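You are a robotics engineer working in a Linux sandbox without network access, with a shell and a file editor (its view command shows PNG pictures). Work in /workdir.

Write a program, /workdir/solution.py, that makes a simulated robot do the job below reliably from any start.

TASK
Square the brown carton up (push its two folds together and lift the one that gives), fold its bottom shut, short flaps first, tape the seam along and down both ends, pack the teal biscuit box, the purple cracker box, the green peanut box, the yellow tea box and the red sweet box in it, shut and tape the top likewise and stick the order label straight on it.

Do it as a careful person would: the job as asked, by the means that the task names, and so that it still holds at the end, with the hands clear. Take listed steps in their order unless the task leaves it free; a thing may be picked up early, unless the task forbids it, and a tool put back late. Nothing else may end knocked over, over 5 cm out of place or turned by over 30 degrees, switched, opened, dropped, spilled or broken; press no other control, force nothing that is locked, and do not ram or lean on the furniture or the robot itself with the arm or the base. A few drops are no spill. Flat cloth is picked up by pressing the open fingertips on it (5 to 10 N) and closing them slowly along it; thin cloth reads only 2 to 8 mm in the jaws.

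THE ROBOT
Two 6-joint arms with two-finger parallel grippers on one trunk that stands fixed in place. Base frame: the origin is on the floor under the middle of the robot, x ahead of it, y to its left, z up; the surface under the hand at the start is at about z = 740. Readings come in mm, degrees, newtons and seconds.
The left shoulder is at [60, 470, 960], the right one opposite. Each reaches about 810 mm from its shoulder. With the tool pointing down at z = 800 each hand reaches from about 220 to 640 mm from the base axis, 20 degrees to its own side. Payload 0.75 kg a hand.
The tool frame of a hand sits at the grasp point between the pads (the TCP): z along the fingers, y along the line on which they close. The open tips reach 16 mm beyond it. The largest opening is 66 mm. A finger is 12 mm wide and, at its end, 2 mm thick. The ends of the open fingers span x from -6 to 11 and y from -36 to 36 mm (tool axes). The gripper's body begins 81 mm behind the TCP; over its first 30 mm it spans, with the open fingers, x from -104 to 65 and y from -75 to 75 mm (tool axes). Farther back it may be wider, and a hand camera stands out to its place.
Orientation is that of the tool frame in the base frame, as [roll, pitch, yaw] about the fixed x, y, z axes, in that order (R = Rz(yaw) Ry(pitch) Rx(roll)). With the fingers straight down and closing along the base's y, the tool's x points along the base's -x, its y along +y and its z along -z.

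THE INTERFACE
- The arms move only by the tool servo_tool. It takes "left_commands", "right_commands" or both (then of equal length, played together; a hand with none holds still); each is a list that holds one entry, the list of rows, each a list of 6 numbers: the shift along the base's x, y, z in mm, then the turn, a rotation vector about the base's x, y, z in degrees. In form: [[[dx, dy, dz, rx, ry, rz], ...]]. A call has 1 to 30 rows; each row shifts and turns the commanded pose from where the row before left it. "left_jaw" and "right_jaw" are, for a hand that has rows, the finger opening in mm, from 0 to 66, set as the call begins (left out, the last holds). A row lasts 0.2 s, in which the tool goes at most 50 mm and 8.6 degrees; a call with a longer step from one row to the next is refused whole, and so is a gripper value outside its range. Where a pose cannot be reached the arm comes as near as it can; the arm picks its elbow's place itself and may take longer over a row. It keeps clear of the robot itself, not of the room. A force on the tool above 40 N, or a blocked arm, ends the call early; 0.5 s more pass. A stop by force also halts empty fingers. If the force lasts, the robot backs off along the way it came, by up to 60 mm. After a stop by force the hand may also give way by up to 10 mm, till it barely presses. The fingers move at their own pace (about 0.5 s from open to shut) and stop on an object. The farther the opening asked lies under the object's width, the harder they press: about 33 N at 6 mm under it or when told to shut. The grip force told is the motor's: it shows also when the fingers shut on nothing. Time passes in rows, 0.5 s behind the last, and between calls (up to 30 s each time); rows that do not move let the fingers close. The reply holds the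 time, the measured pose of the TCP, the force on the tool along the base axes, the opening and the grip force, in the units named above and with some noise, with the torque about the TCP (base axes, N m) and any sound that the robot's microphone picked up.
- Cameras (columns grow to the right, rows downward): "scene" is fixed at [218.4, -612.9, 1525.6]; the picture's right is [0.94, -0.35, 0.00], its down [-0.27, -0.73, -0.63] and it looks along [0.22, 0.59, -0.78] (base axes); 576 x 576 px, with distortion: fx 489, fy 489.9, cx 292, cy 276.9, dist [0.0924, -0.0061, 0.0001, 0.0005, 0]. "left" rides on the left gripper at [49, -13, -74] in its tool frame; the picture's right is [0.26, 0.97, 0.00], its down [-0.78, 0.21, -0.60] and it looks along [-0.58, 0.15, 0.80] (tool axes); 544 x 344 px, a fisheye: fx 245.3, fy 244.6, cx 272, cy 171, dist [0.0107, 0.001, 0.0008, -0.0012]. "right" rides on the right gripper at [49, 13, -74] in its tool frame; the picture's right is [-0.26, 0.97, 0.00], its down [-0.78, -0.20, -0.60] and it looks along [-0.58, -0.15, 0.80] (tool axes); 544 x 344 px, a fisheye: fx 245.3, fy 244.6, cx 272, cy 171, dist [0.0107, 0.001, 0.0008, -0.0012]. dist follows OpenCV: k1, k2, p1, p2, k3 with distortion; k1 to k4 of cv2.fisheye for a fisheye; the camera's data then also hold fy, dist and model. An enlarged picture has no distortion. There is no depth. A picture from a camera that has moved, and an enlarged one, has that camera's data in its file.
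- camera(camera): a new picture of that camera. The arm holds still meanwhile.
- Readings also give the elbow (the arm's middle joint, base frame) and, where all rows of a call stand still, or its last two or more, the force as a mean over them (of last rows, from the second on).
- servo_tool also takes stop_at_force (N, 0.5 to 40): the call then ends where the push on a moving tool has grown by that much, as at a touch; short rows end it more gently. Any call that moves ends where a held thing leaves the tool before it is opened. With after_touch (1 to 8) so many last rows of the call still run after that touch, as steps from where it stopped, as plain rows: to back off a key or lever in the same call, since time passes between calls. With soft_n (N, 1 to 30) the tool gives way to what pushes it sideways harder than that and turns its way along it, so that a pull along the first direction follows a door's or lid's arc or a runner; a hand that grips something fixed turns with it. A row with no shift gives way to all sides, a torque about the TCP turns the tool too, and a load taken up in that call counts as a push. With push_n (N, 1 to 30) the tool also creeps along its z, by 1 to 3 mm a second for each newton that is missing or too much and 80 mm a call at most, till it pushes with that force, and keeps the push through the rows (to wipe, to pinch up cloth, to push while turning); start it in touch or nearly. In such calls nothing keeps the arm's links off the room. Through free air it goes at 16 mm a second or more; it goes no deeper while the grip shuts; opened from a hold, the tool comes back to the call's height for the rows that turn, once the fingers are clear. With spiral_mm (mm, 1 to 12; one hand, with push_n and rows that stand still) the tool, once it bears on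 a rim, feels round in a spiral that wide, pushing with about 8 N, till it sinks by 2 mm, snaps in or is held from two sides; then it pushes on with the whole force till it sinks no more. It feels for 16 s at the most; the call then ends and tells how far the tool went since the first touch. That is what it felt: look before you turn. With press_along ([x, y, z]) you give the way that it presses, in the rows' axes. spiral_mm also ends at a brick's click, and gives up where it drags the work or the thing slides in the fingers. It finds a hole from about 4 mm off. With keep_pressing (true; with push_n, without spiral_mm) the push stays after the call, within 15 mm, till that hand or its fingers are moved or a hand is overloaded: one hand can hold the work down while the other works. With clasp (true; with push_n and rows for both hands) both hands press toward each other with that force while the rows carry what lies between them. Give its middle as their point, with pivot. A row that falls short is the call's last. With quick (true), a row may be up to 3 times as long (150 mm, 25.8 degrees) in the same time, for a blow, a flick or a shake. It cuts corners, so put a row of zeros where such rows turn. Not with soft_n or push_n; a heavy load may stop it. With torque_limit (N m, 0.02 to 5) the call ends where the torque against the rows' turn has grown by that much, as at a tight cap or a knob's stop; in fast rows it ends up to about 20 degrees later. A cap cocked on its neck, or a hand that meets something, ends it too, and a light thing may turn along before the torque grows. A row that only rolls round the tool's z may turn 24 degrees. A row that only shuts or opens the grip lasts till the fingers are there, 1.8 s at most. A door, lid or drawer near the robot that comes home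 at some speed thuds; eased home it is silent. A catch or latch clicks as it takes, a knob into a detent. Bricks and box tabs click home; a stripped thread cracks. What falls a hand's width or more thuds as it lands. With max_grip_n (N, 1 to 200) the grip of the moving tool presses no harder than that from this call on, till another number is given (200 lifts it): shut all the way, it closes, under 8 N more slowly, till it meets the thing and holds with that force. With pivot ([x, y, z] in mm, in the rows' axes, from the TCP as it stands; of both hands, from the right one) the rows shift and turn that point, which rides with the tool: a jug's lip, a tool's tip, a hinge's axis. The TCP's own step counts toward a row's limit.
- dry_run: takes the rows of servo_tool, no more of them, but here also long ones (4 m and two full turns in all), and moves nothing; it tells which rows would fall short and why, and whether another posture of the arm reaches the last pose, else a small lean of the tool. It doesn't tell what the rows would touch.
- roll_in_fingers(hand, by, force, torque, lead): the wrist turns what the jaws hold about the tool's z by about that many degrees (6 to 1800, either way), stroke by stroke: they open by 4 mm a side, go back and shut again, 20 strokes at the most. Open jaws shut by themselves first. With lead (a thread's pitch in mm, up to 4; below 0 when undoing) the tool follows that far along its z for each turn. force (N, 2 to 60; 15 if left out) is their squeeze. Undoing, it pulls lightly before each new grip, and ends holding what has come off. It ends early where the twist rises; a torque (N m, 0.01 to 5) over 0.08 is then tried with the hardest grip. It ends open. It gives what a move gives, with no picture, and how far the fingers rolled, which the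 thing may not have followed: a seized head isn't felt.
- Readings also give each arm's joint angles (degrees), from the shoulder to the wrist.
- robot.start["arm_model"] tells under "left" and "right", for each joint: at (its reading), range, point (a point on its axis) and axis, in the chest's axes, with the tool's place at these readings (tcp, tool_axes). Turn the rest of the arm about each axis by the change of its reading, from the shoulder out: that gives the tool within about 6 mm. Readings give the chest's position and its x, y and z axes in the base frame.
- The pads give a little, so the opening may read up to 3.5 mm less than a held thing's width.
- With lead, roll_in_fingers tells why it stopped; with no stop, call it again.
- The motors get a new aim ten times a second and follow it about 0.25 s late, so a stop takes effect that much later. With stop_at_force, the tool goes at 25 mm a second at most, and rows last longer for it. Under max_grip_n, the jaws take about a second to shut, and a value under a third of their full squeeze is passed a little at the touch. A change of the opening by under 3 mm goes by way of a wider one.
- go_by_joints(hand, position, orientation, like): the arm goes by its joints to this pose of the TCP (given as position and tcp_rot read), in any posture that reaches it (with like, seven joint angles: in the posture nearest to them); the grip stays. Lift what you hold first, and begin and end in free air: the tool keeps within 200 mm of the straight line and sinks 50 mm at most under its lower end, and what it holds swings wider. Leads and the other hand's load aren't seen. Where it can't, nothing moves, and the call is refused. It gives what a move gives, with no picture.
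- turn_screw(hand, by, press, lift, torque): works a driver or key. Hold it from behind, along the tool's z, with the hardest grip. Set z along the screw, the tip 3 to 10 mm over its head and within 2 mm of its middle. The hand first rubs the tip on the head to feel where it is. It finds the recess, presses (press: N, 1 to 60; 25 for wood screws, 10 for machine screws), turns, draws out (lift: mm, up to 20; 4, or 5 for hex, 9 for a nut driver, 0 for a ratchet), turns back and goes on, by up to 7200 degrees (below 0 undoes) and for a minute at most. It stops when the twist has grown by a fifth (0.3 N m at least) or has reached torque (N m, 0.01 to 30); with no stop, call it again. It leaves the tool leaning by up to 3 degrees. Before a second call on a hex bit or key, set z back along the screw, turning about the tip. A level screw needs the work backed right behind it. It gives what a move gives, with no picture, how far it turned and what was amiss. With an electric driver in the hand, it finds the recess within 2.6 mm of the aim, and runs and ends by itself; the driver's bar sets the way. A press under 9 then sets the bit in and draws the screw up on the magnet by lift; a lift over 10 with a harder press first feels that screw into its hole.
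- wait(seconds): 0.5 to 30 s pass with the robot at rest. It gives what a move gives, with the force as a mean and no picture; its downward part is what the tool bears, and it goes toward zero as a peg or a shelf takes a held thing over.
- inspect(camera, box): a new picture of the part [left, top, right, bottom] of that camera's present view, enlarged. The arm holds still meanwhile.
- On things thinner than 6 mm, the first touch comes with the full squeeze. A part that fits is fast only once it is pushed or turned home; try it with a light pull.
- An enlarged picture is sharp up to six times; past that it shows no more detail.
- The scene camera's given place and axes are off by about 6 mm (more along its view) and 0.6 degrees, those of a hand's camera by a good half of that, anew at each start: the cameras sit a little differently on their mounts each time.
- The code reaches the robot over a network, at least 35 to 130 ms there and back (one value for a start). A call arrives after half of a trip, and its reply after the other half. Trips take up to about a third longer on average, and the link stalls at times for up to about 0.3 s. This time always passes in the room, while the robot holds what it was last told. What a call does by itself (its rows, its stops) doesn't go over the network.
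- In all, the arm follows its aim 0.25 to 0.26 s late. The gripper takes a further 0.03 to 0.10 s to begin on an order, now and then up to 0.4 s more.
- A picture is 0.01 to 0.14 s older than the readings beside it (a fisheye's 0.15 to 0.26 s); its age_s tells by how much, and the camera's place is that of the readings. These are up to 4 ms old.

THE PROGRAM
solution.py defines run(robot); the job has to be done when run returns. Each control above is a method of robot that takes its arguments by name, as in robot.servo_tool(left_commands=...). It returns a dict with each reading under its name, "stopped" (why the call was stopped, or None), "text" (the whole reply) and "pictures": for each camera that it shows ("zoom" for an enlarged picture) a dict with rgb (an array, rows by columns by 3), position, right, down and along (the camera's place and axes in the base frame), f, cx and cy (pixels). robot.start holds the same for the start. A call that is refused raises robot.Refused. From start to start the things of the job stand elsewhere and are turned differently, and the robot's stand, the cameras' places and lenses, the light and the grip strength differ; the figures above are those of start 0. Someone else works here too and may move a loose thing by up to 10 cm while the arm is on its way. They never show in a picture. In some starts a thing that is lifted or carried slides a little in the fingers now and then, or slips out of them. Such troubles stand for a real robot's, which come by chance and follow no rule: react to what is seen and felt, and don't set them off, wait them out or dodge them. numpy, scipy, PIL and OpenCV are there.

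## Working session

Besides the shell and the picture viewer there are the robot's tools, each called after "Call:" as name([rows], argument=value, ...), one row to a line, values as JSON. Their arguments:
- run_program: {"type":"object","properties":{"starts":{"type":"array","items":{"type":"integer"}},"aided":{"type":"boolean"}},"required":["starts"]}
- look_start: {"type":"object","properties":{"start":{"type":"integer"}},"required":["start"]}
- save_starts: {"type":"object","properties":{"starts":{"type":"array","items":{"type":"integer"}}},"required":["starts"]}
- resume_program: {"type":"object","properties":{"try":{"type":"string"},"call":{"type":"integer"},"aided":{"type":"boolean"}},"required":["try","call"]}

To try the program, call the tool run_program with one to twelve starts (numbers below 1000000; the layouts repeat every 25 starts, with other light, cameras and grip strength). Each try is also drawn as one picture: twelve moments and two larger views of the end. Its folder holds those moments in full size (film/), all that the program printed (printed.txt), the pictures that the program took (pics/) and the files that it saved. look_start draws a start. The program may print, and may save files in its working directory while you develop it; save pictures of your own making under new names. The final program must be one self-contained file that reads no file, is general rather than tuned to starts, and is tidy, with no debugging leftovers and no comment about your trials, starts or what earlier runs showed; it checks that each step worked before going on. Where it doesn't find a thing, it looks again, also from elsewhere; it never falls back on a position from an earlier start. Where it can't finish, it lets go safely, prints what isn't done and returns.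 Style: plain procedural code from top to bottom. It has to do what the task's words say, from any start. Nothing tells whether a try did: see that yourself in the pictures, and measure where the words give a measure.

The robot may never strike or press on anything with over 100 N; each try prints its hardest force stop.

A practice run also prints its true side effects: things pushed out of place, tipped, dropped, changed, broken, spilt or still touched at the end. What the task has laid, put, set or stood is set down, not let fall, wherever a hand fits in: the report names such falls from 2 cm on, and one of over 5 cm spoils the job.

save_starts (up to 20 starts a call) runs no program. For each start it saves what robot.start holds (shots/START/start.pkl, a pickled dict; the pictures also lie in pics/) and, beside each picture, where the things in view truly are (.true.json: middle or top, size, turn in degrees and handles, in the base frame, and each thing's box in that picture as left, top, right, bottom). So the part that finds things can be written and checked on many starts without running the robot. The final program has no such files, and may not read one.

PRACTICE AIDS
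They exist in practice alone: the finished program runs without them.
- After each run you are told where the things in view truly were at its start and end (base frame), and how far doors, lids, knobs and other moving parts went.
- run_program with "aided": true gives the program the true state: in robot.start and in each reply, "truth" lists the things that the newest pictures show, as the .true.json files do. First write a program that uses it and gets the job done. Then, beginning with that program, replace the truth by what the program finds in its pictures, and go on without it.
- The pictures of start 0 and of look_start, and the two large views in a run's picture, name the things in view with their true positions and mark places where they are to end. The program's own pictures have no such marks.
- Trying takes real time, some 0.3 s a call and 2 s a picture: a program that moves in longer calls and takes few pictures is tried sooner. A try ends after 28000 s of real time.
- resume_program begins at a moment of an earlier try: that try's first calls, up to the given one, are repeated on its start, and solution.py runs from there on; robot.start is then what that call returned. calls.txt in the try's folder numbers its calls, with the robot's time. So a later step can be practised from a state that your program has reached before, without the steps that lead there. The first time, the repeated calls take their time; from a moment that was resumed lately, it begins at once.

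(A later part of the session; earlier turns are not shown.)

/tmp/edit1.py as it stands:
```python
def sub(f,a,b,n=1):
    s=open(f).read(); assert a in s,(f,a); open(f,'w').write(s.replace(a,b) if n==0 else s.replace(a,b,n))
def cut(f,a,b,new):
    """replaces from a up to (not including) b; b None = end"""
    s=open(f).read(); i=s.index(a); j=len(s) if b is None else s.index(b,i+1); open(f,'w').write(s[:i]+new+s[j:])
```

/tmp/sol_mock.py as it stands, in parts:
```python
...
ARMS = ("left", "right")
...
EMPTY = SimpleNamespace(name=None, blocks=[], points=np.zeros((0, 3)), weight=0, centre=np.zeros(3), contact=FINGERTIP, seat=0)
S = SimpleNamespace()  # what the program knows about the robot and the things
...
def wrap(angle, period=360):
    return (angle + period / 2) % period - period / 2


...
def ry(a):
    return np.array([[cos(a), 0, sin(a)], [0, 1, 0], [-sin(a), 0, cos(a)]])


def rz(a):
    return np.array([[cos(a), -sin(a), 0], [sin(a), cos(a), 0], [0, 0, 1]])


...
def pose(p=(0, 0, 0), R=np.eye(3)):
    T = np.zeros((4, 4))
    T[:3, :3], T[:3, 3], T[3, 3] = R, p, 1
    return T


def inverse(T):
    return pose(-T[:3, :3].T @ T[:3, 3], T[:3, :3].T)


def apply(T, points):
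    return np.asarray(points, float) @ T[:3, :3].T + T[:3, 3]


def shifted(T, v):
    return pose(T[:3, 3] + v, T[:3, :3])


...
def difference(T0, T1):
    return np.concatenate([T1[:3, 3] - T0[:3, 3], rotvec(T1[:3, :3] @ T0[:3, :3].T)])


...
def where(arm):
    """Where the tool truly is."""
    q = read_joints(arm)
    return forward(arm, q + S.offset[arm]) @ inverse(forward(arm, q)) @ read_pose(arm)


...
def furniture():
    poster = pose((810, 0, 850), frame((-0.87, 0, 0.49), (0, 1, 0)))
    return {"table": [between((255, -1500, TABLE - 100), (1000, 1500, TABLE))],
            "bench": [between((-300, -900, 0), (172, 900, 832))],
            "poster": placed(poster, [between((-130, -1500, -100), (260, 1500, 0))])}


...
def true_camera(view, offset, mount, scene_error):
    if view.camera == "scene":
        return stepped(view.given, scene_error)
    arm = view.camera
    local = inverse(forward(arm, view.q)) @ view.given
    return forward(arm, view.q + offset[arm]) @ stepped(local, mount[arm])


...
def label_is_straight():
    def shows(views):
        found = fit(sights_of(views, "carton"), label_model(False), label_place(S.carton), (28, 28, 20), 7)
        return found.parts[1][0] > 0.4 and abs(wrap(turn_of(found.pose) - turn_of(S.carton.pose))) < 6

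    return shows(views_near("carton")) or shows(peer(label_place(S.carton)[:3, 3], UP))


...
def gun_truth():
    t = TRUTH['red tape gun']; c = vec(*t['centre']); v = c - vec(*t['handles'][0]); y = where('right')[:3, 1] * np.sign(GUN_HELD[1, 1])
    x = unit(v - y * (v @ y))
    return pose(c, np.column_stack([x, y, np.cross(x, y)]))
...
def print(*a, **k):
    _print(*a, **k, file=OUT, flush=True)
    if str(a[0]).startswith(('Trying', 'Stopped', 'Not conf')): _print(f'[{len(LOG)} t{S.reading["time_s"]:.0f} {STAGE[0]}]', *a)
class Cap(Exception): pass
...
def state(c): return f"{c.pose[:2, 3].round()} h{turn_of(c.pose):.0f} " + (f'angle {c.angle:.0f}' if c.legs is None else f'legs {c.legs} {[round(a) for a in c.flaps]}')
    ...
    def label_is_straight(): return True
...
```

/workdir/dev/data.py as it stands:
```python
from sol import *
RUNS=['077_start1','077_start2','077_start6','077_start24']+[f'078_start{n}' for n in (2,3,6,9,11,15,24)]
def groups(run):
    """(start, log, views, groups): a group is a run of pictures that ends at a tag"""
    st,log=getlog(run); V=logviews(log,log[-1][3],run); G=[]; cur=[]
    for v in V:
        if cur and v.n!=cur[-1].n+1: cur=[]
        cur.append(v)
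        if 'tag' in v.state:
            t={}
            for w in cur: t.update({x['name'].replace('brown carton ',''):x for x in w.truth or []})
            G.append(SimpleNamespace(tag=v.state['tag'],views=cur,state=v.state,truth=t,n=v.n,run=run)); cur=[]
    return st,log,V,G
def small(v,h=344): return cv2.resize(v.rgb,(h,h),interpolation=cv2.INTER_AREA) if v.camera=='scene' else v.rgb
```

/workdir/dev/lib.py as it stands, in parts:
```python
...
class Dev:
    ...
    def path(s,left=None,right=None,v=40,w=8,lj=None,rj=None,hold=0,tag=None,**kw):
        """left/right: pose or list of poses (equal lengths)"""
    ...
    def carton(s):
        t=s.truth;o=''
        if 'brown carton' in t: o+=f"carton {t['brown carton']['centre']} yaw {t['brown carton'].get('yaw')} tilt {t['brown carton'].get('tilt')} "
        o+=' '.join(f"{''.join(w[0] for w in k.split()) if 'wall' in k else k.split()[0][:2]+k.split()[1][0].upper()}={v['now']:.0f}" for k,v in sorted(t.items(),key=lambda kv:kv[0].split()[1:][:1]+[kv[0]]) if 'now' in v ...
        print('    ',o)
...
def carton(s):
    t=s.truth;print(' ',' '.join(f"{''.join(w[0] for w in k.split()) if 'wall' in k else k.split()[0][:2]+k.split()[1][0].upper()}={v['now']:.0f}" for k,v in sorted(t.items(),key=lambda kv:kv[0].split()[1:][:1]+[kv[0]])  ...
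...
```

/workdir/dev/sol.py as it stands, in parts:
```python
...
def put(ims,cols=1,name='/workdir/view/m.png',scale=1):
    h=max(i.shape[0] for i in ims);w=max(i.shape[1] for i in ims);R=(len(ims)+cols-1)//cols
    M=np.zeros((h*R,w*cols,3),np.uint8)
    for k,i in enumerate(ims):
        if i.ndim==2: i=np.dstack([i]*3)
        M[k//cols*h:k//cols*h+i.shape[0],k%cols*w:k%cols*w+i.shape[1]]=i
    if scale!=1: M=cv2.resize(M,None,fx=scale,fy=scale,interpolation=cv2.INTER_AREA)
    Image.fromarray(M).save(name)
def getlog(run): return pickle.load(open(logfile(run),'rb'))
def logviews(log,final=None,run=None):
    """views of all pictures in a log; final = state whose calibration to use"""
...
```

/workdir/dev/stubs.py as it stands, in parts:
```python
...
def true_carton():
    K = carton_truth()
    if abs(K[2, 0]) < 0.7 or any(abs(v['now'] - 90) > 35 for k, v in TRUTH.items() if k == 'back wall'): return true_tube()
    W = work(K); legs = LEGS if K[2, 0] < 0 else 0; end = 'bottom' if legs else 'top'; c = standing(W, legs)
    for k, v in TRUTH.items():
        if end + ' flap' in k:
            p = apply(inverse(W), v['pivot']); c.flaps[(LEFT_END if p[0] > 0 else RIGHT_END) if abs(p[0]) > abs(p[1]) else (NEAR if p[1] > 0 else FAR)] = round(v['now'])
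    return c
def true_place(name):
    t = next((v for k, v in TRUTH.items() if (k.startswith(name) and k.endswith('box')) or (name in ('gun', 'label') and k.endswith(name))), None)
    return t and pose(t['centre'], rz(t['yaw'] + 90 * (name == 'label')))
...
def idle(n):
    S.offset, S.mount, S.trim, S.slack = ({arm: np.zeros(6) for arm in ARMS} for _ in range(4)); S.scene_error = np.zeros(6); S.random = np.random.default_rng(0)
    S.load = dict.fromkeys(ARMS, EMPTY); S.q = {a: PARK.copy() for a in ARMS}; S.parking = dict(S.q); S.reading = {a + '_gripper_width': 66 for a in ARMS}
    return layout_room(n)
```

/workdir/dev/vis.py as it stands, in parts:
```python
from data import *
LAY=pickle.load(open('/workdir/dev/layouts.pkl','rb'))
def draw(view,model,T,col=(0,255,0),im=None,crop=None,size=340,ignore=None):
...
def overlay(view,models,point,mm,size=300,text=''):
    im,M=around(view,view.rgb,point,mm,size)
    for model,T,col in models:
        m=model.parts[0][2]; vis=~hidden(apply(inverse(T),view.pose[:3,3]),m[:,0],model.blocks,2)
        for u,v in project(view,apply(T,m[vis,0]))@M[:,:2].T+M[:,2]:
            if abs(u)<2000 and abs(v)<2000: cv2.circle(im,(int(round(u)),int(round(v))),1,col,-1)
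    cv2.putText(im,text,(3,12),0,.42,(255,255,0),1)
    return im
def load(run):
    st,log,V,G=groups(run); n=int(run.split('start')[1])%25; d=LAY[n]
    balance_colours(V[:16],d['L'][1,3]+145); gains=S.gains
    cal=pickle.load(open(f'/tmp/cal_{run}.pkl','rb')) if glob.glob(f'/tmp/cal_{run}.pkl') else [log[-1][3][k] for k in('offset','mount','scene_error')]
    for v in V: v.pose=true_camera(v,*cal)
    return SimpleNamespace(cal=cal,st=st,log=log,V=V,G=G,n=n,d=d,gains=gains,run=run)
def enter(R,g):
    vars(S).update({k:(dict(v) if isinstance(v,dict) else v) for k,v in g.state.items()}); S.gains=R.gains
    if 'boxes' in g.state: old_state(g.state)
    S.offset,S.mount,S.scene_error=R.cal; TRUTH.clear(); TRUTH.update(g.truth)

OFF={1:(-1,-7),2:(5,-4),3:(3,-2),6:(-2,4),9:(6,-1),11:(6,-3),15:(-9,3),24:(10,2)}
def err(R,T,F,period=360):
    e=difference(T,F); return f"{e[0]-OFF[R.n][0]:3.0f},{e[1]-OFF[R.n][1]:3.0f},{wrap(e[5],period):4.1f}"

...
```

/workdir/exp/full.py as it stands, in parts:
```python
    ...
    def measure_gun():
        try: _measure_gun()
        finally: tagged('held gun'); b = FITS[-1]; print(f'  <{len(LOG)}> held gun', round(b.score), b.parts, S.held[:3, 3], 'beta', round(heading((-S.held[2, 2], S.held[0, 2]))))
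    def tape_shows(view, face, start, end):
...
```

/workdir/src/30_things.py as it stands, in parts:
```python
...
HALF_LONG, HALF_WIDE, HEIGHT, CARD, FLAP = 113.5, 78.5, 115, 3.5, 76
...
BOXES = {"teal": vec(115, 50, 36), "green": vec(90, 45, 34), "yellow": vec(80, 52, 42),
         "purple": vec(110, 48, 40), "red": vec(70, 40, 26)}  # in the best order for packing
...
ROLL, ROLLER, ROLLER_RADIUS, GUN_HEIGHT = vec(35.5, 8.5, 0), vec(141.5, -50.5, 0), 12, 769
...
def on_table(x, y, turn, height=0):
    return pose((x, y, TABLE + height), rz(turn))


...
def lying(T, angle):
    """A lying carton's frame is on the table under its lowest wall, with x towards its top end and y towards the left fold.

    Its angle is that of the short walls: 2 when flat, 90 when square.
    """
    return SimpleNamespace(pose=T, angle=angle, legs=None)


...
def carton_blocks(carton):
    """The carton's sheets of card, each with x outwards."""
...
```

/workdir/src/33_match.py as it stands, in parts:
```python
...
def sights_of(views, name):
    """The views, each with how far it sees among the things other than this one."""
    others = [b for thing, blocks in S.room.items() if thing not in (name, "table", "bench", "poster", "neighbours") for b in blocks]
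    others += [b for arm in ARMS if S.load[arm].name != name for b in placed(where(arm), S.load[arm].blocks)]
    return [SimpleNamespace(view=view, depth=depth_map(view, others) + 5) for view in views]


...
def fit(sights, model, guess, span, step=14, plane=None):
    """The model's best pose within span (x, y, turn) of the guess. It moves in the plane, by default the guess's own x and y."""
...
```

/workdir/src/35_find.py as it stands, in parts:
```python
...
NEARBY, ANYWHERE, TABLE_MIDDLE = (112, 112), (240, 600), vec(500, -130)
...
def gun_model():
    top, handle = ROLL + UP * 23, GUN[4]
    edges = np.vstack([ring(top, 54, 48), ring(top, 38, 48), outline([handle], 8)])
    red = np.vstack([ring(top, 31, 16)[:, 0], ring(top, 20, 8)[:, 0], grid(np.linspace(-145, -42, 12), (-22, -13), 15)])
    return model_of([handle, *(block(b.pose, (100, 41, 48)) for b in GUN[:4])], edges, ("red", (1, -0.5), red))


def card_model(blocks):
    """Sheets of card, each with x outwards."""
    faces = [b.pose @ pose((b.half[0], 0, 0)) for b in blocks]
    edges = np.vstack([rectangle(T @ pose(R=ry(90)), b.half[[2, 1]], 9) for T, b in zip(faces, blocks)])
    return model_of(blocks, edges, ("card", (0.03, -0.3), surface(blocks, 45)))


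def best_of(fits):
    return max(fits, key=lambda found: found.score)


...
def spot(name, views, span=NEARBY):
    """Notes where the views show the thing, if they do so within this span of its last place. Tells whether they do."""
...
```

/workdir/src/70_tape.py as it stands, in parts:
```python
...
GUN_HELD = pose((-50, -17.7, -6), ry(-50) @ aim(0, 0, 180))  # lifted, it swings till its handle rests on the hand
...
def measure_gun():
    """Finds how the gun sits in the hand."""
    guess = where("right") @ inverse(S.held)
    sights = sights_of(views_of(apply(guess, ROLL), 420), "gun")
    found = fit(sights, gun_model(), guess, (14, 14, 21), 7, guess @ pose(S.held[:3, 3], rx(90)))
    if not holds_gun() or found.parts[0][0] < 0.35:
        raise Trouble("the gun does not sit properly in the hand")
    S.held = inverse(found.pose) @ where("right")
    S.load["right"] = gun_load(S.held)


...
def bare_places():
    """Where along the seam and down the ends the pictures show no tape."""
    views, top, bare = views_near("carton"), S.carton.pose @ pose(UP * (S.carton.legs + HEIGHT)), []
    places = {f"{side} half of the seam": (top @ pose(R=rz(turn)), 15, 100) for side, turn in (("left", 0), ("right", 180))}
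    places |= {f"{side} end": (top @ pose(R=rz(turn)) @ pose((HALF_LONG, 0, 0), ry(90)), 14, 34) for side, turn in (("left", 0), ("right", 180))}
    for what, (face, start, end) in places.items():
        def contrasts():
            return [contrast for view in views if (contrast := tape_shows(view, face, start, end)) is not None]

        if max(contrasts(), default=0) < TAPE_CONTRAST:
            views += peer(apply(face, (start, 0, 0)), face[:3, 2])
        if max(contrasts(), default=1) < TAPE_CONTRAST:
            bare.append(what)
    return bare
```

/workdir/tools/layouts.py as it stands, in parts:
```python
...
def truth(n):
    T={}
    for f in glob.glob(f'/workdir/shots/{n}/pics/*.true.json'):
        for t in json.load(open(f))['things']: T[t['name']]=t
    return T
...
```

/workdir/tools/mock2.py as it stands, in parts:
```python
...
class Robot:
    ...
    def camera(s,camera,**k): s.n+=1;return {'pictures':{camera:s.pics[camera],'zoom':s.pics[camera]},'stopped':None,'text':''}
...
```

View /workdir/view/m.png

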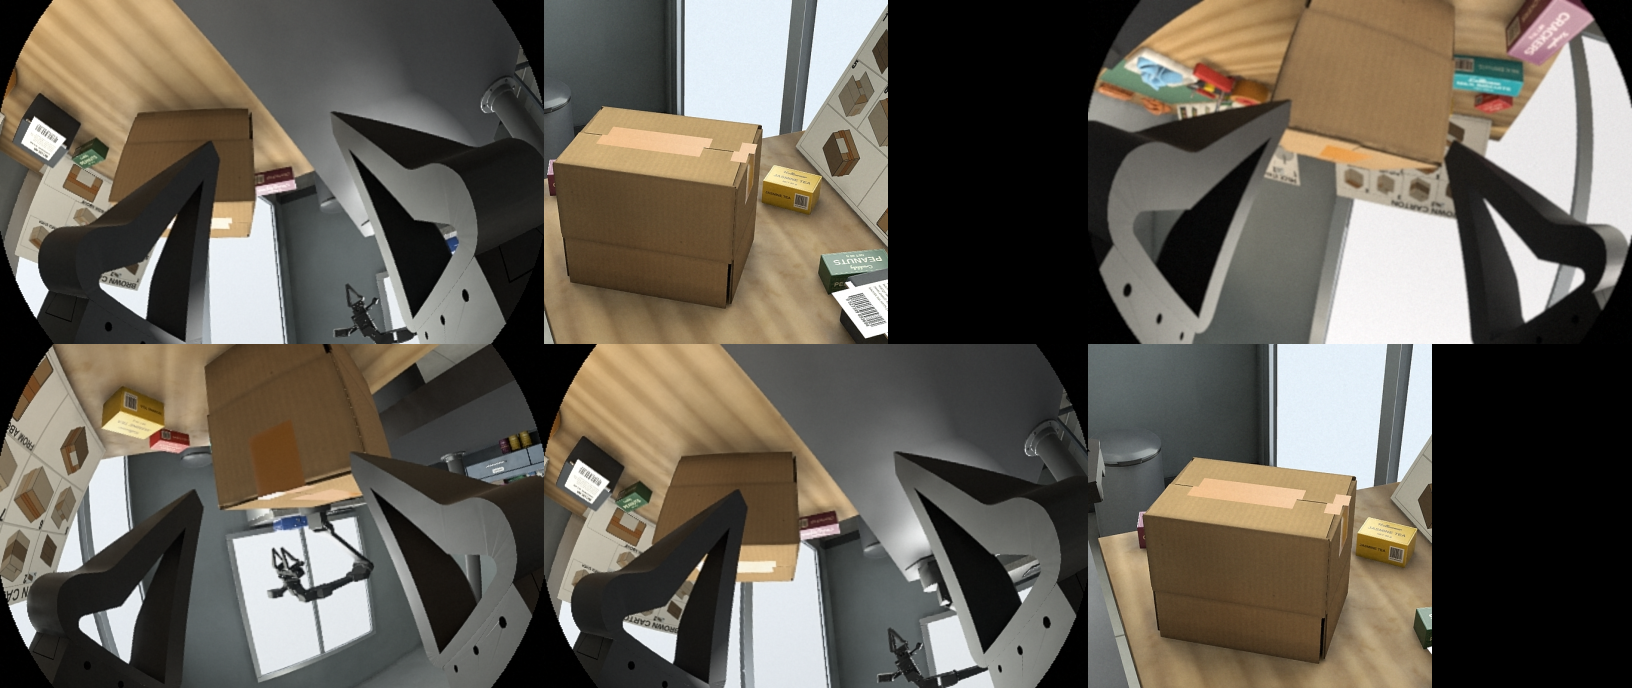

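```bash
cd /workdir; cat > /tmp/p1.py <<'EOF'
exec(open('/tmp/edit1.py').read())
sub('src/70_tape.py','''    places = {f"{side} half of the seam": (top @ pose(R=rz(turn)), 15, 100) for side, turn in (("left", 0), ("right", 180))}
    places |= {f"{side} end": (top @ pose(R=rz(turn)) @ pose((HALF_LONG, 0, 0), ry(90)), 14, 34) for side, turn in (("left", 0), ("right", 180))}
''','''    places = {"middle of the seam": (top, -45, 45)}
    for side, T in (("left", top), ("right", top @ pose(R=rz(180)))):
        places |= {f"{side} part of the seam": (T, 60, 100), f"{side} end": (T @ pose((HALF_LONG, 0, 0), ry(90)), 14, 34)}
''')
EOF
python3 /tmp/p1.py
cat > /tmp/e4.py <<'EOF'
import sys; sys.path.insert(0,'/workdir/dev')
import vis
from vis import *
import sol
G=sol.__dict__
for run in sys.argv[1:]:
    st,log=getlog(run); V=logviews(log,None,run); n=int(run.split('start')[1]); t0=time.time()
    print(run,[(v.n,v.camera[0]) for v in V[:17]])
    S.robot=SimpleNamespace(start=st); S.offset,S.mount=({a:np.zeros(6) for a in ARMS} for _ in range(2)); S.scene_error=np.zeros(6)
    S.room=furniture(); S.sizes=dict(BOXES); S.rivals=[]; S.mislaid=set(); S.load=dict.fromkeys(ARMS,EMPTY)
    for v in V: v.pose=true_camera(v,S.offset,S.mount,S.scene_error)
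    k=next(i for i,v in enumerate(V) if v.camera!='scene')
    G['both']=lambda *a,**k:None; G['look']=lambda c:V[0]; G['survey']=lambda m:V[k:k+15]
    def nofind(name): print('  FIND',name)
    G['find']=nofind
    G['find_everything']()
    d=LAY[n]; truth={**d['boxes'],'gun':d['G'],'label':d['L'],'carton':d['F']}
    print('  ',' '.join(f"{k[:3]} {difference(truth[k],T)[0]:.0f},{difference(truth[k],T)[1]:.0f},{wrap(difference(truth[k],T)[5],180):.1f}" for k,T in S.place.items()),f'{time.time()-t0:.0f}s',flush=True)
EOF
cat > /tmp/e5.py <<'EOF'
import sys; sys.path.insert(0,'/workdir/dev')
from vis import *
import sol
G=sol.__dict__
rng=np.random.default_rng(1)
for run in sys.argv[1:]:
    R=load(run); print(run,[g.tag for g in R.G])
    for i,g in enumerate(R.G):
        enter(R,g); t0=time.time(); cams=''.join(v.camera[0] for v in g.views); G['views_of']=lambda *a:g.views; G['peer']=lambda *a:[]
        F=[]; _fit=fit
        def rec(*a,**k):
            r=_fit(*a,**k); F.append(r); return r
        G['fit']=rec; o=None
        if g.tag in BOXES or g.tag in ('gun','label','peeled'):
            name='label' if g.tag=='peeled' else g.tag; T=true_place(name); r=spot(name,g.views,(14,14) if g.tag=='peeled' else NEARBY); o=f'{r} '+(err(R,T,S.place[name],180) if T is not None else '')
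        elif g.tag=='held gun':
            S.held=g.state.get('grasp',GUN_HELD)
            try: measure_gun(); o=f'{S.held[:3,3]}'
            except Trouble as e: o=repr(e)
        elif g.tag=='labelled': o=label_is_straight()
        elif g.tag=='carton' and S.carton.legs is not None:
            c=true_carton()
            if c.legs is not None and min(c.flaps[2:])>85 and not S.load['right'].blocks: spot('carton',g.views); o=bare_places()
        if o is not None: b=best_of(F); print(' ',g.n,g.tag,cams,o,round(b.score),*b.parts,f'{time.time()-t0:.1f}s',flush=True)
EOF
cd dev; (timeout 500 python3 /tmp/e4.py 078_start{2,3,6,9,11,15,24} > /tmp/o4 2>&1 &) ; timeout 500 python3 /tmp/e5.py 078_start24 078_start15 078_start2 2>&1 | tail -100; sleep 20; cat /tmp/o4
```

```text
078_start24 ['teal', 'green', 'yellow', 'purple', 'red', 'label', 'gun', 'tube', 'tube', 'tube', 'tube', 'tube', 'tube', 'tube', 'tube', 'tube', 'carton', 'carton', 'carton', 'carton', 'carton', 'carton', 'carton', 'carton', 'carton', 'carton', 'carton', 'carton', 'carton', 'gun', 'held gun', 'carton', 'held gun', 'held gun', 'held gun', 'carton', 'tape end', 'tape end', 'carton', 'carton', 'carton', 'green', 'held box', 'carton', 'released', 'yellow', 'yellow', 'yellow', 'yellow', 'yellow', 'held box', 'carton', 'released', 'purple', 'held box', 'carton', 'released', 'teal', 'teal', 'held box', 'teal', 'held box', 'carton', 'released', 'red', 'red', 'red', 'held box', 'carton', 'released', 'carton', 'carton', 'carton', 'carton', 'carton', 'carton', 'carton', 'carton', 'carton', 'carton', 'carton', 'carton', 'carton', 'gun', 'held gun', 'carton', 'held gun', 'held gun', 'held gun', 'carton', 'tape end', 'tape end', 'carton', 'label', 'held label', 'carton']
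  29 teal sls True  -1, -0,-0.8 393 [0.8 2. ] [0.8 1.8] [0.  1.8] 0.9s
  31 green ls True   0,  1, 0.0 144 [0.7 1.2] [0.6 1.1] [0.  1.1] 0.8s
  33 yellow ls True   1,  2,-1.0 194 [0.7 1.3] [0.9 1.1] [0.3 1.1] 0.7s
  35 purple ls True  -1,  1, 0.0 222 [0.7 1.2] [0.8 1.1] [0.  1.1] 0.9s
  36 red s True   0, -0, 0.0 90 [0.8 0.8] [0.9 0.6] [0.  0.6] 1.0s
  37 label s True  -0,  0, 0.7 97 [0.9 1. ] [0.9 1. ] [0.9 1. ] 0.4s
  39 gun rs True  -1,  1,-0.7 208 [0.7 1.5] [1.  1.8] 0.7s
  196 gun lrs True  -1, -1, 1.9 141 [0.6 1.1] [1.  1.4] 0.9s
  204 held gun rls [-55.3 -17.7 -10.3] 89 [0.7 0.7] [1.  0.9] 0.5s
  210 held gun rls [-62.2 -17.7  -3.7] 166 [0.7 1.6] [0.7 1.5] 0.7s
  219 held gun rls [-63.  -17.7  -3.5] 171 [0.7 1.5] [0.7 1.6] 0.5s
  232 held gun rls [-61.9 -17.7  -2.6] 66 [0.7 0.6] [1.  0.6] 0.7s
  255 carton rs [] 121 [0.4 1.1] [0.9 0.6] 2.0s
  265 carton rs [] 103 [0.4 1.1] [0.9 0.6] 1.9s
  267 carton rs [] 125 [0.4 1.1] [0.9 0.6] 1.8s
  286 green ls True  -1, -3, 4.0 31 [0.3 0.7] [0.5 0.6] [0.1 0.6] 1.1s
  305 yellow ls True   1,  1,-6.3 51 [0.6 0.4] [0.9 0.3] [0.2 0.3] 1.0s
  312 yellow ls True   2,  1,-5.2 53 [0.6 0.4] [0.9 0.3] [0.2 0.3] 0.6s
  320 yellow ls True   1, -1,-3.2 57 [0.6 0.4] [0.9 0.4] [0.2 0.4] 0.9s
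  327 yellow ls True   1, -1,-3.1 56 [0.6 0.4] [0.9 0.4] [0.2 0.4] 0.6s
  337 yellow ls True   1, -1,-4.2 55 [0.6 0.4] [0.9 0.4] [0.2 0.4] 0.7s
  359 purple ls True  -6,  4,-6.0 55 [0.5 0.4] [0.9 0.3] [0.  0.3] 0.9s
  386 teal ls True  -0, -1,-1.1 81 [0.7 0.5] [0.8 0.5] [0.  0.5] 0.9s
  391 teal ls True   1, -1, 1.6 98 [0.8 0.6] [0.8 0.4] [0.  0.4] 0.7s
  405 teal ls True  -1, -1,-1.8 46 [0.8 0.3] [0.9 0.2] [0.  0.2] 1.0s
  424 red ls True   0,  1, 1.0 137 [0.7 1.4] [0.9 1.2] [0.  1.2] 0.8s
  431 red ls True   0, -1, 1.2 101 [0.7 1. ] [0.9 0.9] [0.1 0.9] 1.1s
  434 red ls True   1,  0, 1.2 84 [0.7 0.8] [0.9 0.7] [0.1 0.7] 0.6s
  531 gun lrs True  -1, -3, 0.4 172 [0.6 1.4] [1.  1.9] 0.9s
  540 held gun rls Trouble('the gun does not sit properly in the hand') -28 [0.  0.7] [0.4 0.9] 0.4s
  546 held gun rls Trouble('the gun does not sit properly in the hand') -16 [0.1 0.9] [0.6 0.8] 0.4s
  555 held gun rls Trouble('the gun does not sit properly in the hand') -14 [0.1 0.8] [0.6 0.8] 0.6s
  572 held gun rls Trouble('the gun does not sit properly in the hand') -1 [0.1 0.2] [0.7 0.2] 0.6s
  593 carton rs [] 116 [0.4 1.1] [0.9 0.6] 1.1s
  607 carton rs [] 109 [0.4 1. ] [0.9 0.6] 1.2s
  630 label rs True  -0, -1, 0.7 103 [0.6 1.8] [0.9 1.9] [0.8 1.9] 0.4s
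078_start15 ['teal', 'green', 'yellow', 'purple', 'red', 'label', 'gun', 'tube', 'tube', 'tube', 'carton', 'carton', 'carton', 'carton', 'carton', 'carton', 'carton', 'carton', 'carton', 'carton', 'carton', 'carton', 'carton', 'gun', 'held gun', 'carton', 'held gun', 'held gun', 'held gun', 'carton', 'tape end', 'tape end', 'carton', 'carton']
  29 teal sls True  -1, -1, 0.8 344 [0.8 2.2] [0.7 2. ] [0. 2.] 0.9s
  31 green rs True  -1, -2, 0.0 93 [0.7 1.3] [0.4 1.1] [0.1 1.1] 0.6s
  32 yellow s True  -1, -0, 0.0 69 [0.8 0.8] [0.6 0.6] [0.6 0.6] 0.7s
  34 purple ls True  -3,  1, 0.0 207 [0.7 1.4] [0.7 1.3] [0.1 1.3] 1.0s
  35 red s True  -1, -0, 0.0 68 [0.8 0.8] [0.6 0.6] [0.  0.6] 0.8s
  37 label rs True   1, -4, 0.0 208 [0.8 2. ] [0.9 2. ] [0.9 1.9] 0.6s
  38 gun s True  100 [0.7 0.8] [1. 1.] 0.3s
  159 gun lrs True   4,  0, 0.9 164 [0.6 1.5] [0.9 1.8] 0.6s
  167 held gun rls [-48.3 -17.7  -3.3] 80 [0.7 0.7] [1.  0.5] 0.4s
  174 held gun rls [-50.  -17.7  -6. ] 167 [0.7 1.6] [0.7 1.5] 0.3s
  183 held gun rls [-52.7 -17.7  -5.3] 124 [0.7 1.5] [0.7 1.6] 0.4s
  196 held gun rls [-50.6 -17.7  -8.7] 126 [0.7 1. ] [1. 1.] 0.6s
  219 carton rs ['left part of the seam', 'right part of the seam'] 171 [0.5 1. ] [0.9 0.6] 1.3s
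  229 carton rs ['left part of the seam', 'right part of the seam'] 170 [0.5 1. ] [0.9 0.6] 1.3s
  231 carton rs ['left part of the seam', 'right part of the seam'] 176 [0.5 1. ] [0.9 0.6] 1.2s
078_start2 ['teal', 'green', 'yellow', 'purple', 'red', 'label', 'gun', 'tube', 'tube', 'tube', 'carton', 'carton', 'carton', 'carton', 'carton', 'carton', 'carton', 'carton', 'carton', 'carton', 'carton', 'carton', 'carton', 'gun', 'held gun', 'carton', 'held gun', 'held gun', 'held gun', 'carton', 'tape end', 'tape end', 'carton', 'carton', 'carton', 'teal', 'held box', 'carton', 'released', 'green', 'held box', 'carton', 'released', 'purple', 'held box', 'carton', 'released', 'yellow', 'yellow', 'yellow', 'yellow', 'yellow', 'yellow', 'yellow', 'yellow', 'yellow', 'yellow', 'yellow', 'yellow', 'yellow', 'yellow', 'yellow', 'yellow', 'yellow', 'yellow', 'yellow', 'yellow', 'yellow', 'yellow', 'yellow', 'yellow', 'yellow', 'yellow', 'yellow', 'yellow']
  29 teal sls True  -1,  2, 0.0 439 [0.8 2.1] [0.9 1.9] [0.  1.9] 1.0s
  31 green ls True  -0,  2,-1.0 146 [0.7 1.2] [0.6 1. ] [0. 1.] 0.6s
  32 yellow s True  -0,  0,-1.0 132 [0.8 0.8] [0.9 0.6] [0.  0.6] 0.4s
  34 purple ls True  -1,  2,-0.8 142 [0.7 0.9] [0.8 0.8] [0.  0.8] 0.5s
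  36 red ls True   1,  1, 0.0 155 [0.7 1.3] [0.9 1.2] [0.  1.2] 0.7s
  37 label s True  -2, -0,-0.7 106 [0.9 1. ] [0.9 1. ] [1. 1.] 0.3s
  39 gun rs True  -2,  2,-0.7 179 [0.7 1.3] [1.  1.5] 0.6s
  154 gun lrs True  -1,  1, 0.3 187 [0.8 1.3] [1.  1.4] 0.7s
  163 held gun rls [-51.7 -17.7  -6.9] 136 [0.7 1.1] [1. 1.] 0.7s
  169 held gun rls [-48.8 -17.7 -12.1] 102 [0.7 1.2] [0.4 0.9] 0.5s
  178 held gun rls [-51.3 -17.7 -12.2] 87 [0.7 1.1] [0.4 1. ] 0.7s
  191 held gun rls [-53.5 -17.7  -9.5] 69 [0.7 0.7] [1.  0.4] 0.7s
  242 teal ls True  -1, -2,-0.8 45 [0.9 0.2] [1.  0.2] [0.  0.2] 0.7s
  260 green ls True  -3,  4, 1.0 41 [0.7 0.3] [0.9 0.2] [0.  0.2] 0.9s
  280 purple ls True  -2,  3,-0.8 44 [0.8 0.2] [0.9 0.2] [0.  0.2] 0.8s
  303 yellow ls True   6, -2,-4.2 76 [0.6 0.6] [0.9 0.5] [0.1 0.5] 0.7s
  312 yellow ls True   5, -3,-1.0 131 [0.6 1. ] [0.9 0.8] [0.2 0.8] 1.1s
  315 yellow ls True  -1, -2,-3.1 73 [0.6 0.6] [0.9 0.4] [0.1 0.4] 0.7s
  324 yellow ls True  -1,  0,-2.0 181 [0.7 1.1] [0.9 0.9] [0.1 0.9] 0.6s
  327 yellow ls True   0, -2,-1.0 85 [0.7 0.6] [0.9 0.4] [0.1 0.4] 0.7s
  336 yellow ls True   2,  0, 0.0 178 [0.7 1.1] [1.  0.9] [0.1 0.9] 0.6s
  339 yellow ls True  -2, -0,-2.1 62 [0.5 0.6] [0.9 0.4] [0.1 0.4] 0.5s
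  347 yellow ls True   5, -1,-0.0 142 [0.6 1.2] [0.9 0.9] [0.1 0.9] 0.7s
  350 yellow ls True  -1,  0,-1.0 75 [0.6 0.6] [0.9 0.4] [0.1 0.4] 0.7s
  357 yellow ls True   7, -2, 1.0 142 [0.6 1.1] [0.9 0.9] [0.1 0.9] 0.7s
  360 yellow ls True   1,  0, 0.0 86 [0.7 0.6] [0.9 0.4] [0.1 0.4] 0.6s
  368 yellow ls True   4, -1, 0.0 160 [0.6 1.1] [0.9 0.9] [0.1 0.9] 0.8s
  371 yellow ls True  -0,  0,-1.0 76 [0.6 0.6] [0.9 0.4] [0.1 0.4] 0.7s
  378 yellow ls True   4, -0, 1.0 154 [0.6 1.2] [0.9 0.9] [0.1 0.9] 0.6s
  381 yellow ls True  -1, -1,-2.1 67 [0.6 0.6] [0.9 0.4] [0.1 0.4] 0.7s
  390 yellow ls True   3, -1, 0.9 169 [0.7 1.1] [0.9 0.9] [0.  0.9] 0.7s
  393 yellow ls True   6, -2, 0.0 77 [0.6 0.6] [0.9 0.5] [0.1 0.5] 0.7s
  401 yellow ls True   6, -3,-3.1 139 [0.7 1. ] [0.9 0.8] [0.2 0.8] 0.7s
  404 yellow ls True   8, -2,-4.2 86 [0.6 0.6] [0.9 0.5] [0.1 0.5] 0.6s
  413 yellow ls True   6, -0, 0.0 132 [0.6 1. ] [0.9 0.8] [0.2 0.8] 0.6s
  416 yellow ls True   2, -3,-2.1 86 [0.7 0.6] [1.  0.4] [0.1 0.4] 0.5s
  424 yellow ls True  13, -1, 1.0 131 [0.5 1.1] [0.9 0.9] [0.1 0.9] 0.5s
  427 yellow ls True  -0, -0, 0.0 71 [0.6 0.6] [0.9 0.4] [0.1 0.4] 0.5s
  436 yellow ls True   5, -1, 1.0 150 [0.6 1.1] [0.9 0.9] [0.1 0.9] 0.5s
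  439 yellow ls True  -3,  2, 0.0 47 [0.5 0.6] [0.7 0.4] [0.2 0.4] 0.6s
  447 yellow ls True   8, -3,-1.0 140 [0.5 1.1] [0.9 0.9] [0.1 0.9] 0.5s
  450 yellow ls True  -0, -0,-2.1 76 [0.6 0.6] [0.9 0.4] [0.1 0.4] 0.5s
  458 yellow ls True   1, -1,-0.1 183 [0.7 1.1] [1.  0.9] [0.  0.9] 0.7s
078_start2 [(4, 's'), (6, 'l'), (7, 'r'), (9, 'l'), (10, 'r'), (12, 'l'), (13, 'r'), (15, 'l'), (16, 'r'), (18, 'l'), (19, 'r'), (21, 'l'), (22, 'r'), (24, 'l'), (25, 'r'), (27, 's'), (28, 'l')]
  FIND carton
   lab 4,-4,0.0 gun 21,-1,3.5 tea 4,-2,-1.2 gre 5,-2,-1.4 yel 5,-5,-1.7 pur 4,-3,-1.6 red 5,-4,1.4 car 66,-180,0.0 43s
078_start3 [(4, 's'), (6, 'l'), (7, 'r'), (9, 'l'), (10, 'r'), (12, 'l'), (13, 'r'), (15, 'l'), (16, 'r'), (18, 'l'), (19, 'r'), (21, 'l'), (22, 'r'), (24, 'l'), (25, 'r'), (27, 's'), (28, 'r')]
  FIND carton
   lab 5,-1,0.4 gun 6,-4,-0.7 tea 2,-2,-0.5 gre 3,-4,-2.5 yel 3,-2,0.2 pur 1,-3,-0.3 red 3,-2,-0.8 car 49,111,23.0 38s
```

```bash
cd /workdir; cat /tmp/o4 | cut -c1-200 | grep -v "^078"; cat > /tmp/v1.py <<'EOF'
import sys; sys.path.insert(0,'/workdir/dev')
from vis import *
R=load('078_start24'); ims=[]
for g in R.G:
    if g.tag=='held gun' and g.n in(540,555):
        enter(R,g); print(g.state['grasp'], gun_truth(), where('right')@inverse(g.state['grasp']))
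        G=where('right')@inverse(g.state['grasp'])
        for v in g.views: ims.append(overlay(v,[(gun_model(),G,(0,255,0))],apply(G,ROLL),420,400))
put(ims,3)
EOF
cd dev; timeout 200 python3 /tmp/v1.py
```

```text
  FIND carton
   lab 4,-4,0.0 gun 21,-1,3.5 tea 4,-2,-1.2 gre 5,-2,-1.4 yel 5,-5,-1.7 pur 4,-3,-1.6 red 5,-4,1.4 car 66,-180,0.0 43s
  FIND carton
   lab 5,-1,0.4 gun 6,-4,-0.7 tea 2,-2,-0.5 gre 3,-4,-2.5 yel 3,-2,0.2 pur 1,-3,-0.3 red 3,-2,-0.8 car 49,111,23.0 38s
   lab -1,2,0.7 gun -2,-0,-1.5 tea -2,4,0.3 gre -3,5,0.5 yel -2,4,0.0 pur -5,4,0.2 red -3,4,-0.1 car -6,3,1.1 26s
[[-1.   0.   0.2 18.6]
 [ 0.   1.   0.   0. ]
 [-0.2  0.  -1.  19.1]
 [ 0.   0.   0.   1. ]] [[   0.9   -0.3    0.3  466. ]
 [   0.2    0.9    0.3 -357. ]
 [  -0.4   -0.2    0.9  873. ]
 [   0.     0.     0.     1. ]] [[  -0.7    0.3   -0.6  448.9]
 [  -0.4   -0.9   -0.1 -382.9]
 [  -0.6    0.2    0.8  887.3]
 [   0.     0.     0.     1. ]]
[[-1.   0.   0.2 18.6]
 [ 0.   1.   0.   0. ]
 [-0.2  0.  -1.  19.1]
 [ 0.   0.   0.   1. ]] [[  -0.     0.8   -0.5  502. ]
 [   0.    -0.5   -0.8 -113. ]
 [  -1.    -0.    -0.  1020. ]
 [   0.     0.     0.     1. ]] [[   0.5   -0.8   -0.3  496.6]
 [   0.7    0.5   -0.4  -99.6]
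 [   0.5    0.     0.9 1057.6]
 [   0.     0.     0.     1. ]]
```

View /workdir/view/m.png

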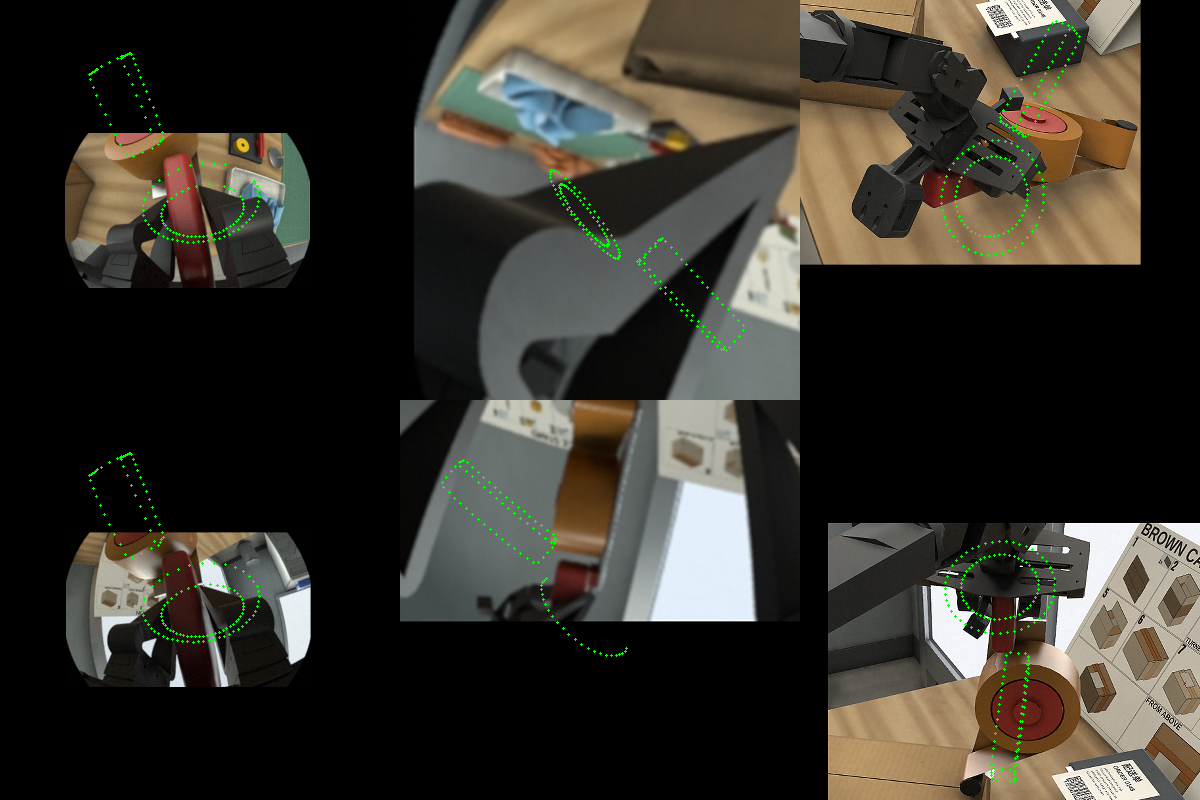

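```bash
cd /workdir; cat /tmp/o4 | cut -c1-200 | grep -v "^078"; cat > /tmp/e6.py <<'EOF'
import sys; sys.path.insert(0,'/workdir/dev')
from vis import *
import sol
G=sol.__dict__
for run in sys.argv[1:]:
    R=load(run); V=R.V[1:16]; idle(R.n); S.gains=R.gains; S.offset,S.mount,S.scene_error=R.cal
    T=shifted(R.d['F'],(*OFF[R.n],0)); del S.room['carton']
    sights=sights_of(V,'carton'); model=card_model(carton_blocks(lying(np.eye(4),2))); t0=time.time()
    a=fit(sights,model,T,(10,10,2),5); b=fit(sights,model,on_table(*TABLE_MIDDLE,0),(*ANYWHERE,30),20)
    print(run,'true',round(a.score),a.parts,'any',round(b.score),b.parts,difference(T,b.pose),f'{time.time()-t0:.1f}',flush=True)
    put([overlay(v,[(model,a.pose,(0,255,0)),(model,b.pose,(255,0,0))],apply(T,(0,-75,0)),600,300) for v in V],5)
EOF
cd dev; timeout 400 python3 /tmp/e6.py 078_start3 078_start2
```

```text
  FIND carton
   lab 4,-4,0.0 gun 21,-1,3.5 tea 4,-2,-1.2 gre 5,-2,-1.4 yel 5,-5,-1.7 pur 4,-3,-1.6 red 5,-4,1.4 car 66,-180,0.0 43s
  FIND carton
   lab 5,-1,0.4 gun 6,-4,-0.7 tea 2,-2,-0.5 gre 3,-4,-2.5 yel 3,-2,0.2 pur 1,-3,-0.3 red 3,-2,-0.8 car 49,111,23.0 38s
   lab -1,2,0.7 gun -2,-0,-1.5 tea -2,4,0.3 gre -3,5,0.5 yel -2,4,0.0 pur -5,4,0.2 red -3,4,-0.1 car -6,3,1.1 26sTraceback (most recent call last):
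  File "/tmp/e6.py", line 8, in <module>
    sights=sights_of(V,'carton'); model=card_model(carton_blocks(lying(np.eye(4),2))); t0=time.time()
  File "/workdir/src/33_match.py", line 92, in sights_of
    others += [b for arm in ARMS if S.load[arm].name != name for b in placed(where(arm), S.load[arm].blocks)]
                                                                             ~~~~~^^^^^
  File "/workdir/src/10_robot.py", line 26, in where
    q = read_joints(arm)
  File "/workdir/src/10_robot.py", line 21, in read_joints
    return np.delete(np.array(S.reading[arm + "_joint angles"], float), 2)
                              ~~~~~~~~~^^^^^^^^^^^^^^^^^^^^^^^
KeyError: 'left_joint angles'
```

View /workdir/view/m.png

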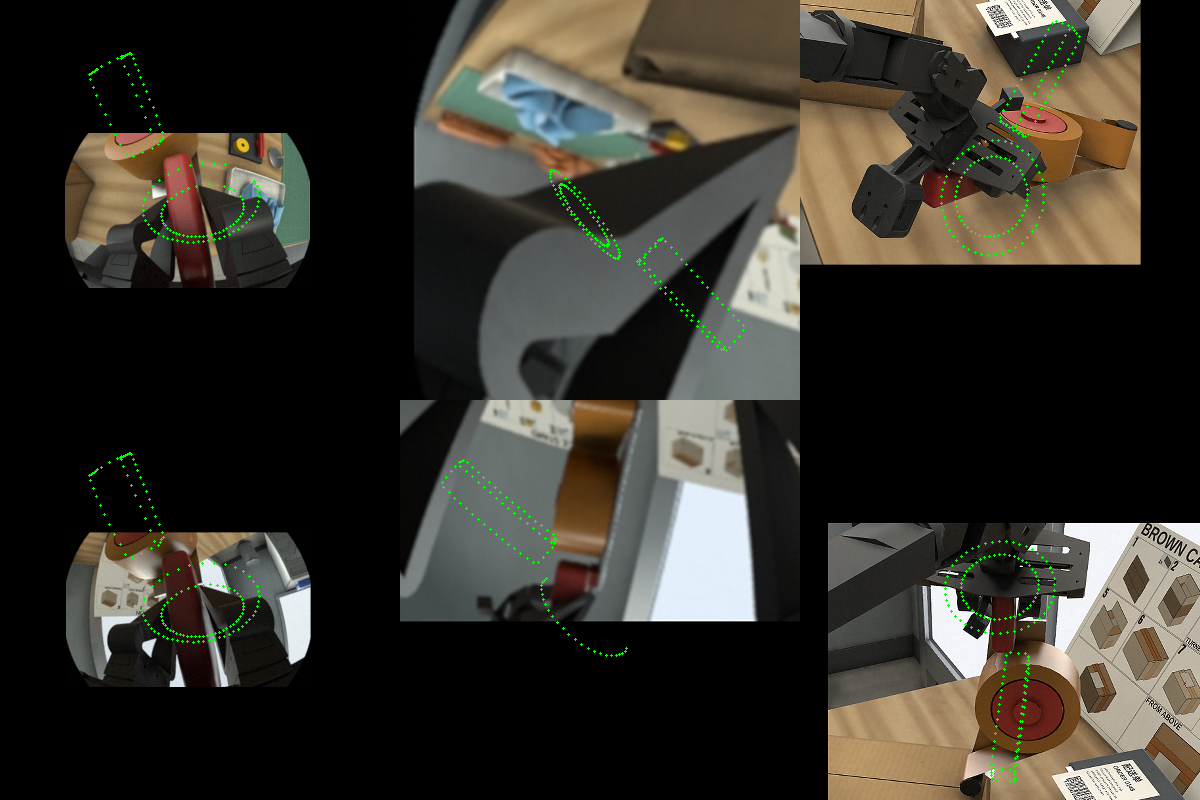

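```bash
cd /workdir; cat /tmp/o4 | cut -c1-150; ps aux | grep python | head; sed -i 's/idle(R.n);/rd=S.reading; idle(R.n); S.reading=rd;/' /tmp/e6.py;cd dev; timeout 400 python3 /tmp/e6.py 078_start3 078_start2
```

```text
078_start2 [(4, 's'), (6, 'l'), (7, 'r'), (9, 'l'), (10, 'r'), (12, 'l'), (13, 'r'), (15, 'l'), (16, 'r'), (18, 'l'), (19, 'r'), (21, 'l'), (22, 'r'),
  FIND carton
   lab 4,-4,0.0 gun 21,-1,3.5 tea 4,-2,-1.2 gre 5,-2,-1.4 yel 5,-5,-1.7 pur 4,-3,-1.6 red 5,-4,1.4 car 66,-180,0.0 43s
078_start3 [(4, 's'), (6, 'l'), (7, 'r'), (9, 'l'), (10, 'r'), (12, 'l'), (13, 'r'), (15, 'l'), (16, 'r'), (18, 'l'), (19, 'r'), (21, 'l'), (22, 'r'),
  FIND carton
   lab 5,-1,0.4 gun 6,-4,-0.7 tea 2,-2,-0.5 gre 3,-4,-2.5 yel 3,-2,0.2 pur 1,-3,-0.3 red 3,-2,-0.8 car 49,111,23.0 38s
078_start6 [(4, 's'), (6, 'l'), (7, 'r'), (9, 'l'), (10, 'r'), (12, 'l'), (13, 'r'), (15, 'l'), (16, 'r'), (18, 'l'), (19, 'r'), (21, 'l'), (22, 'r'),
   lab -1,2,0.7 gun -2,-0,-1.5 tea -2,4,0.3 gre -3,5,0.5 yel -2,4,0.0 pur -5,4,0.2 red -3,4,-0.1 car -6,3,1.1 26s
078_start9 [(4, 's'), (6, 'l'), (7, 'r'), (9, 'l'), (10, 'r'), (12, 'l'), (13, 'r'), (15, 'l'), (16, 'r'), (18, 'l'), (19, 'r'), (21, 'l'), (22, 'r'),
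  FIND carton
   lab 3,-4,0.2 gun 3,-0,1.7 tea 6,1,-0.2 gre 6,-2,-0.3 yel 8,-2,-0.5 pur 6,-0,-1.0 red 5,-4,-0.7 car 102,-179,-7.0 26s
agent    13783  0.0  0.0   7696  3168 ?        S    04:00   0:00 timeout 500 python3 /tmp/e4.py 078_start2 078_start3 078_start6 078_start9 078_start11 078_start15 078_start24
agent    13865  0.0  0.0   4320  2600 ?        S    04:02   0:00 grep python
078_start3 true 204 [array([0.3, 3.2]), array([1., 2.])] any -104 [array([0.2, 2.9]), array([0.9, 1.9])] [ 198.3 -105.9    0.     0.     0.    28.3] 3.2
078_start2 true 415 [array([0.4, 3.3]), array([1. , 1.9])] any -131 [array([0.2, 2.2]), array([0.6, 1.4])] [-126.5  215.9    0.     0.     0.     2.9] 3.5
```

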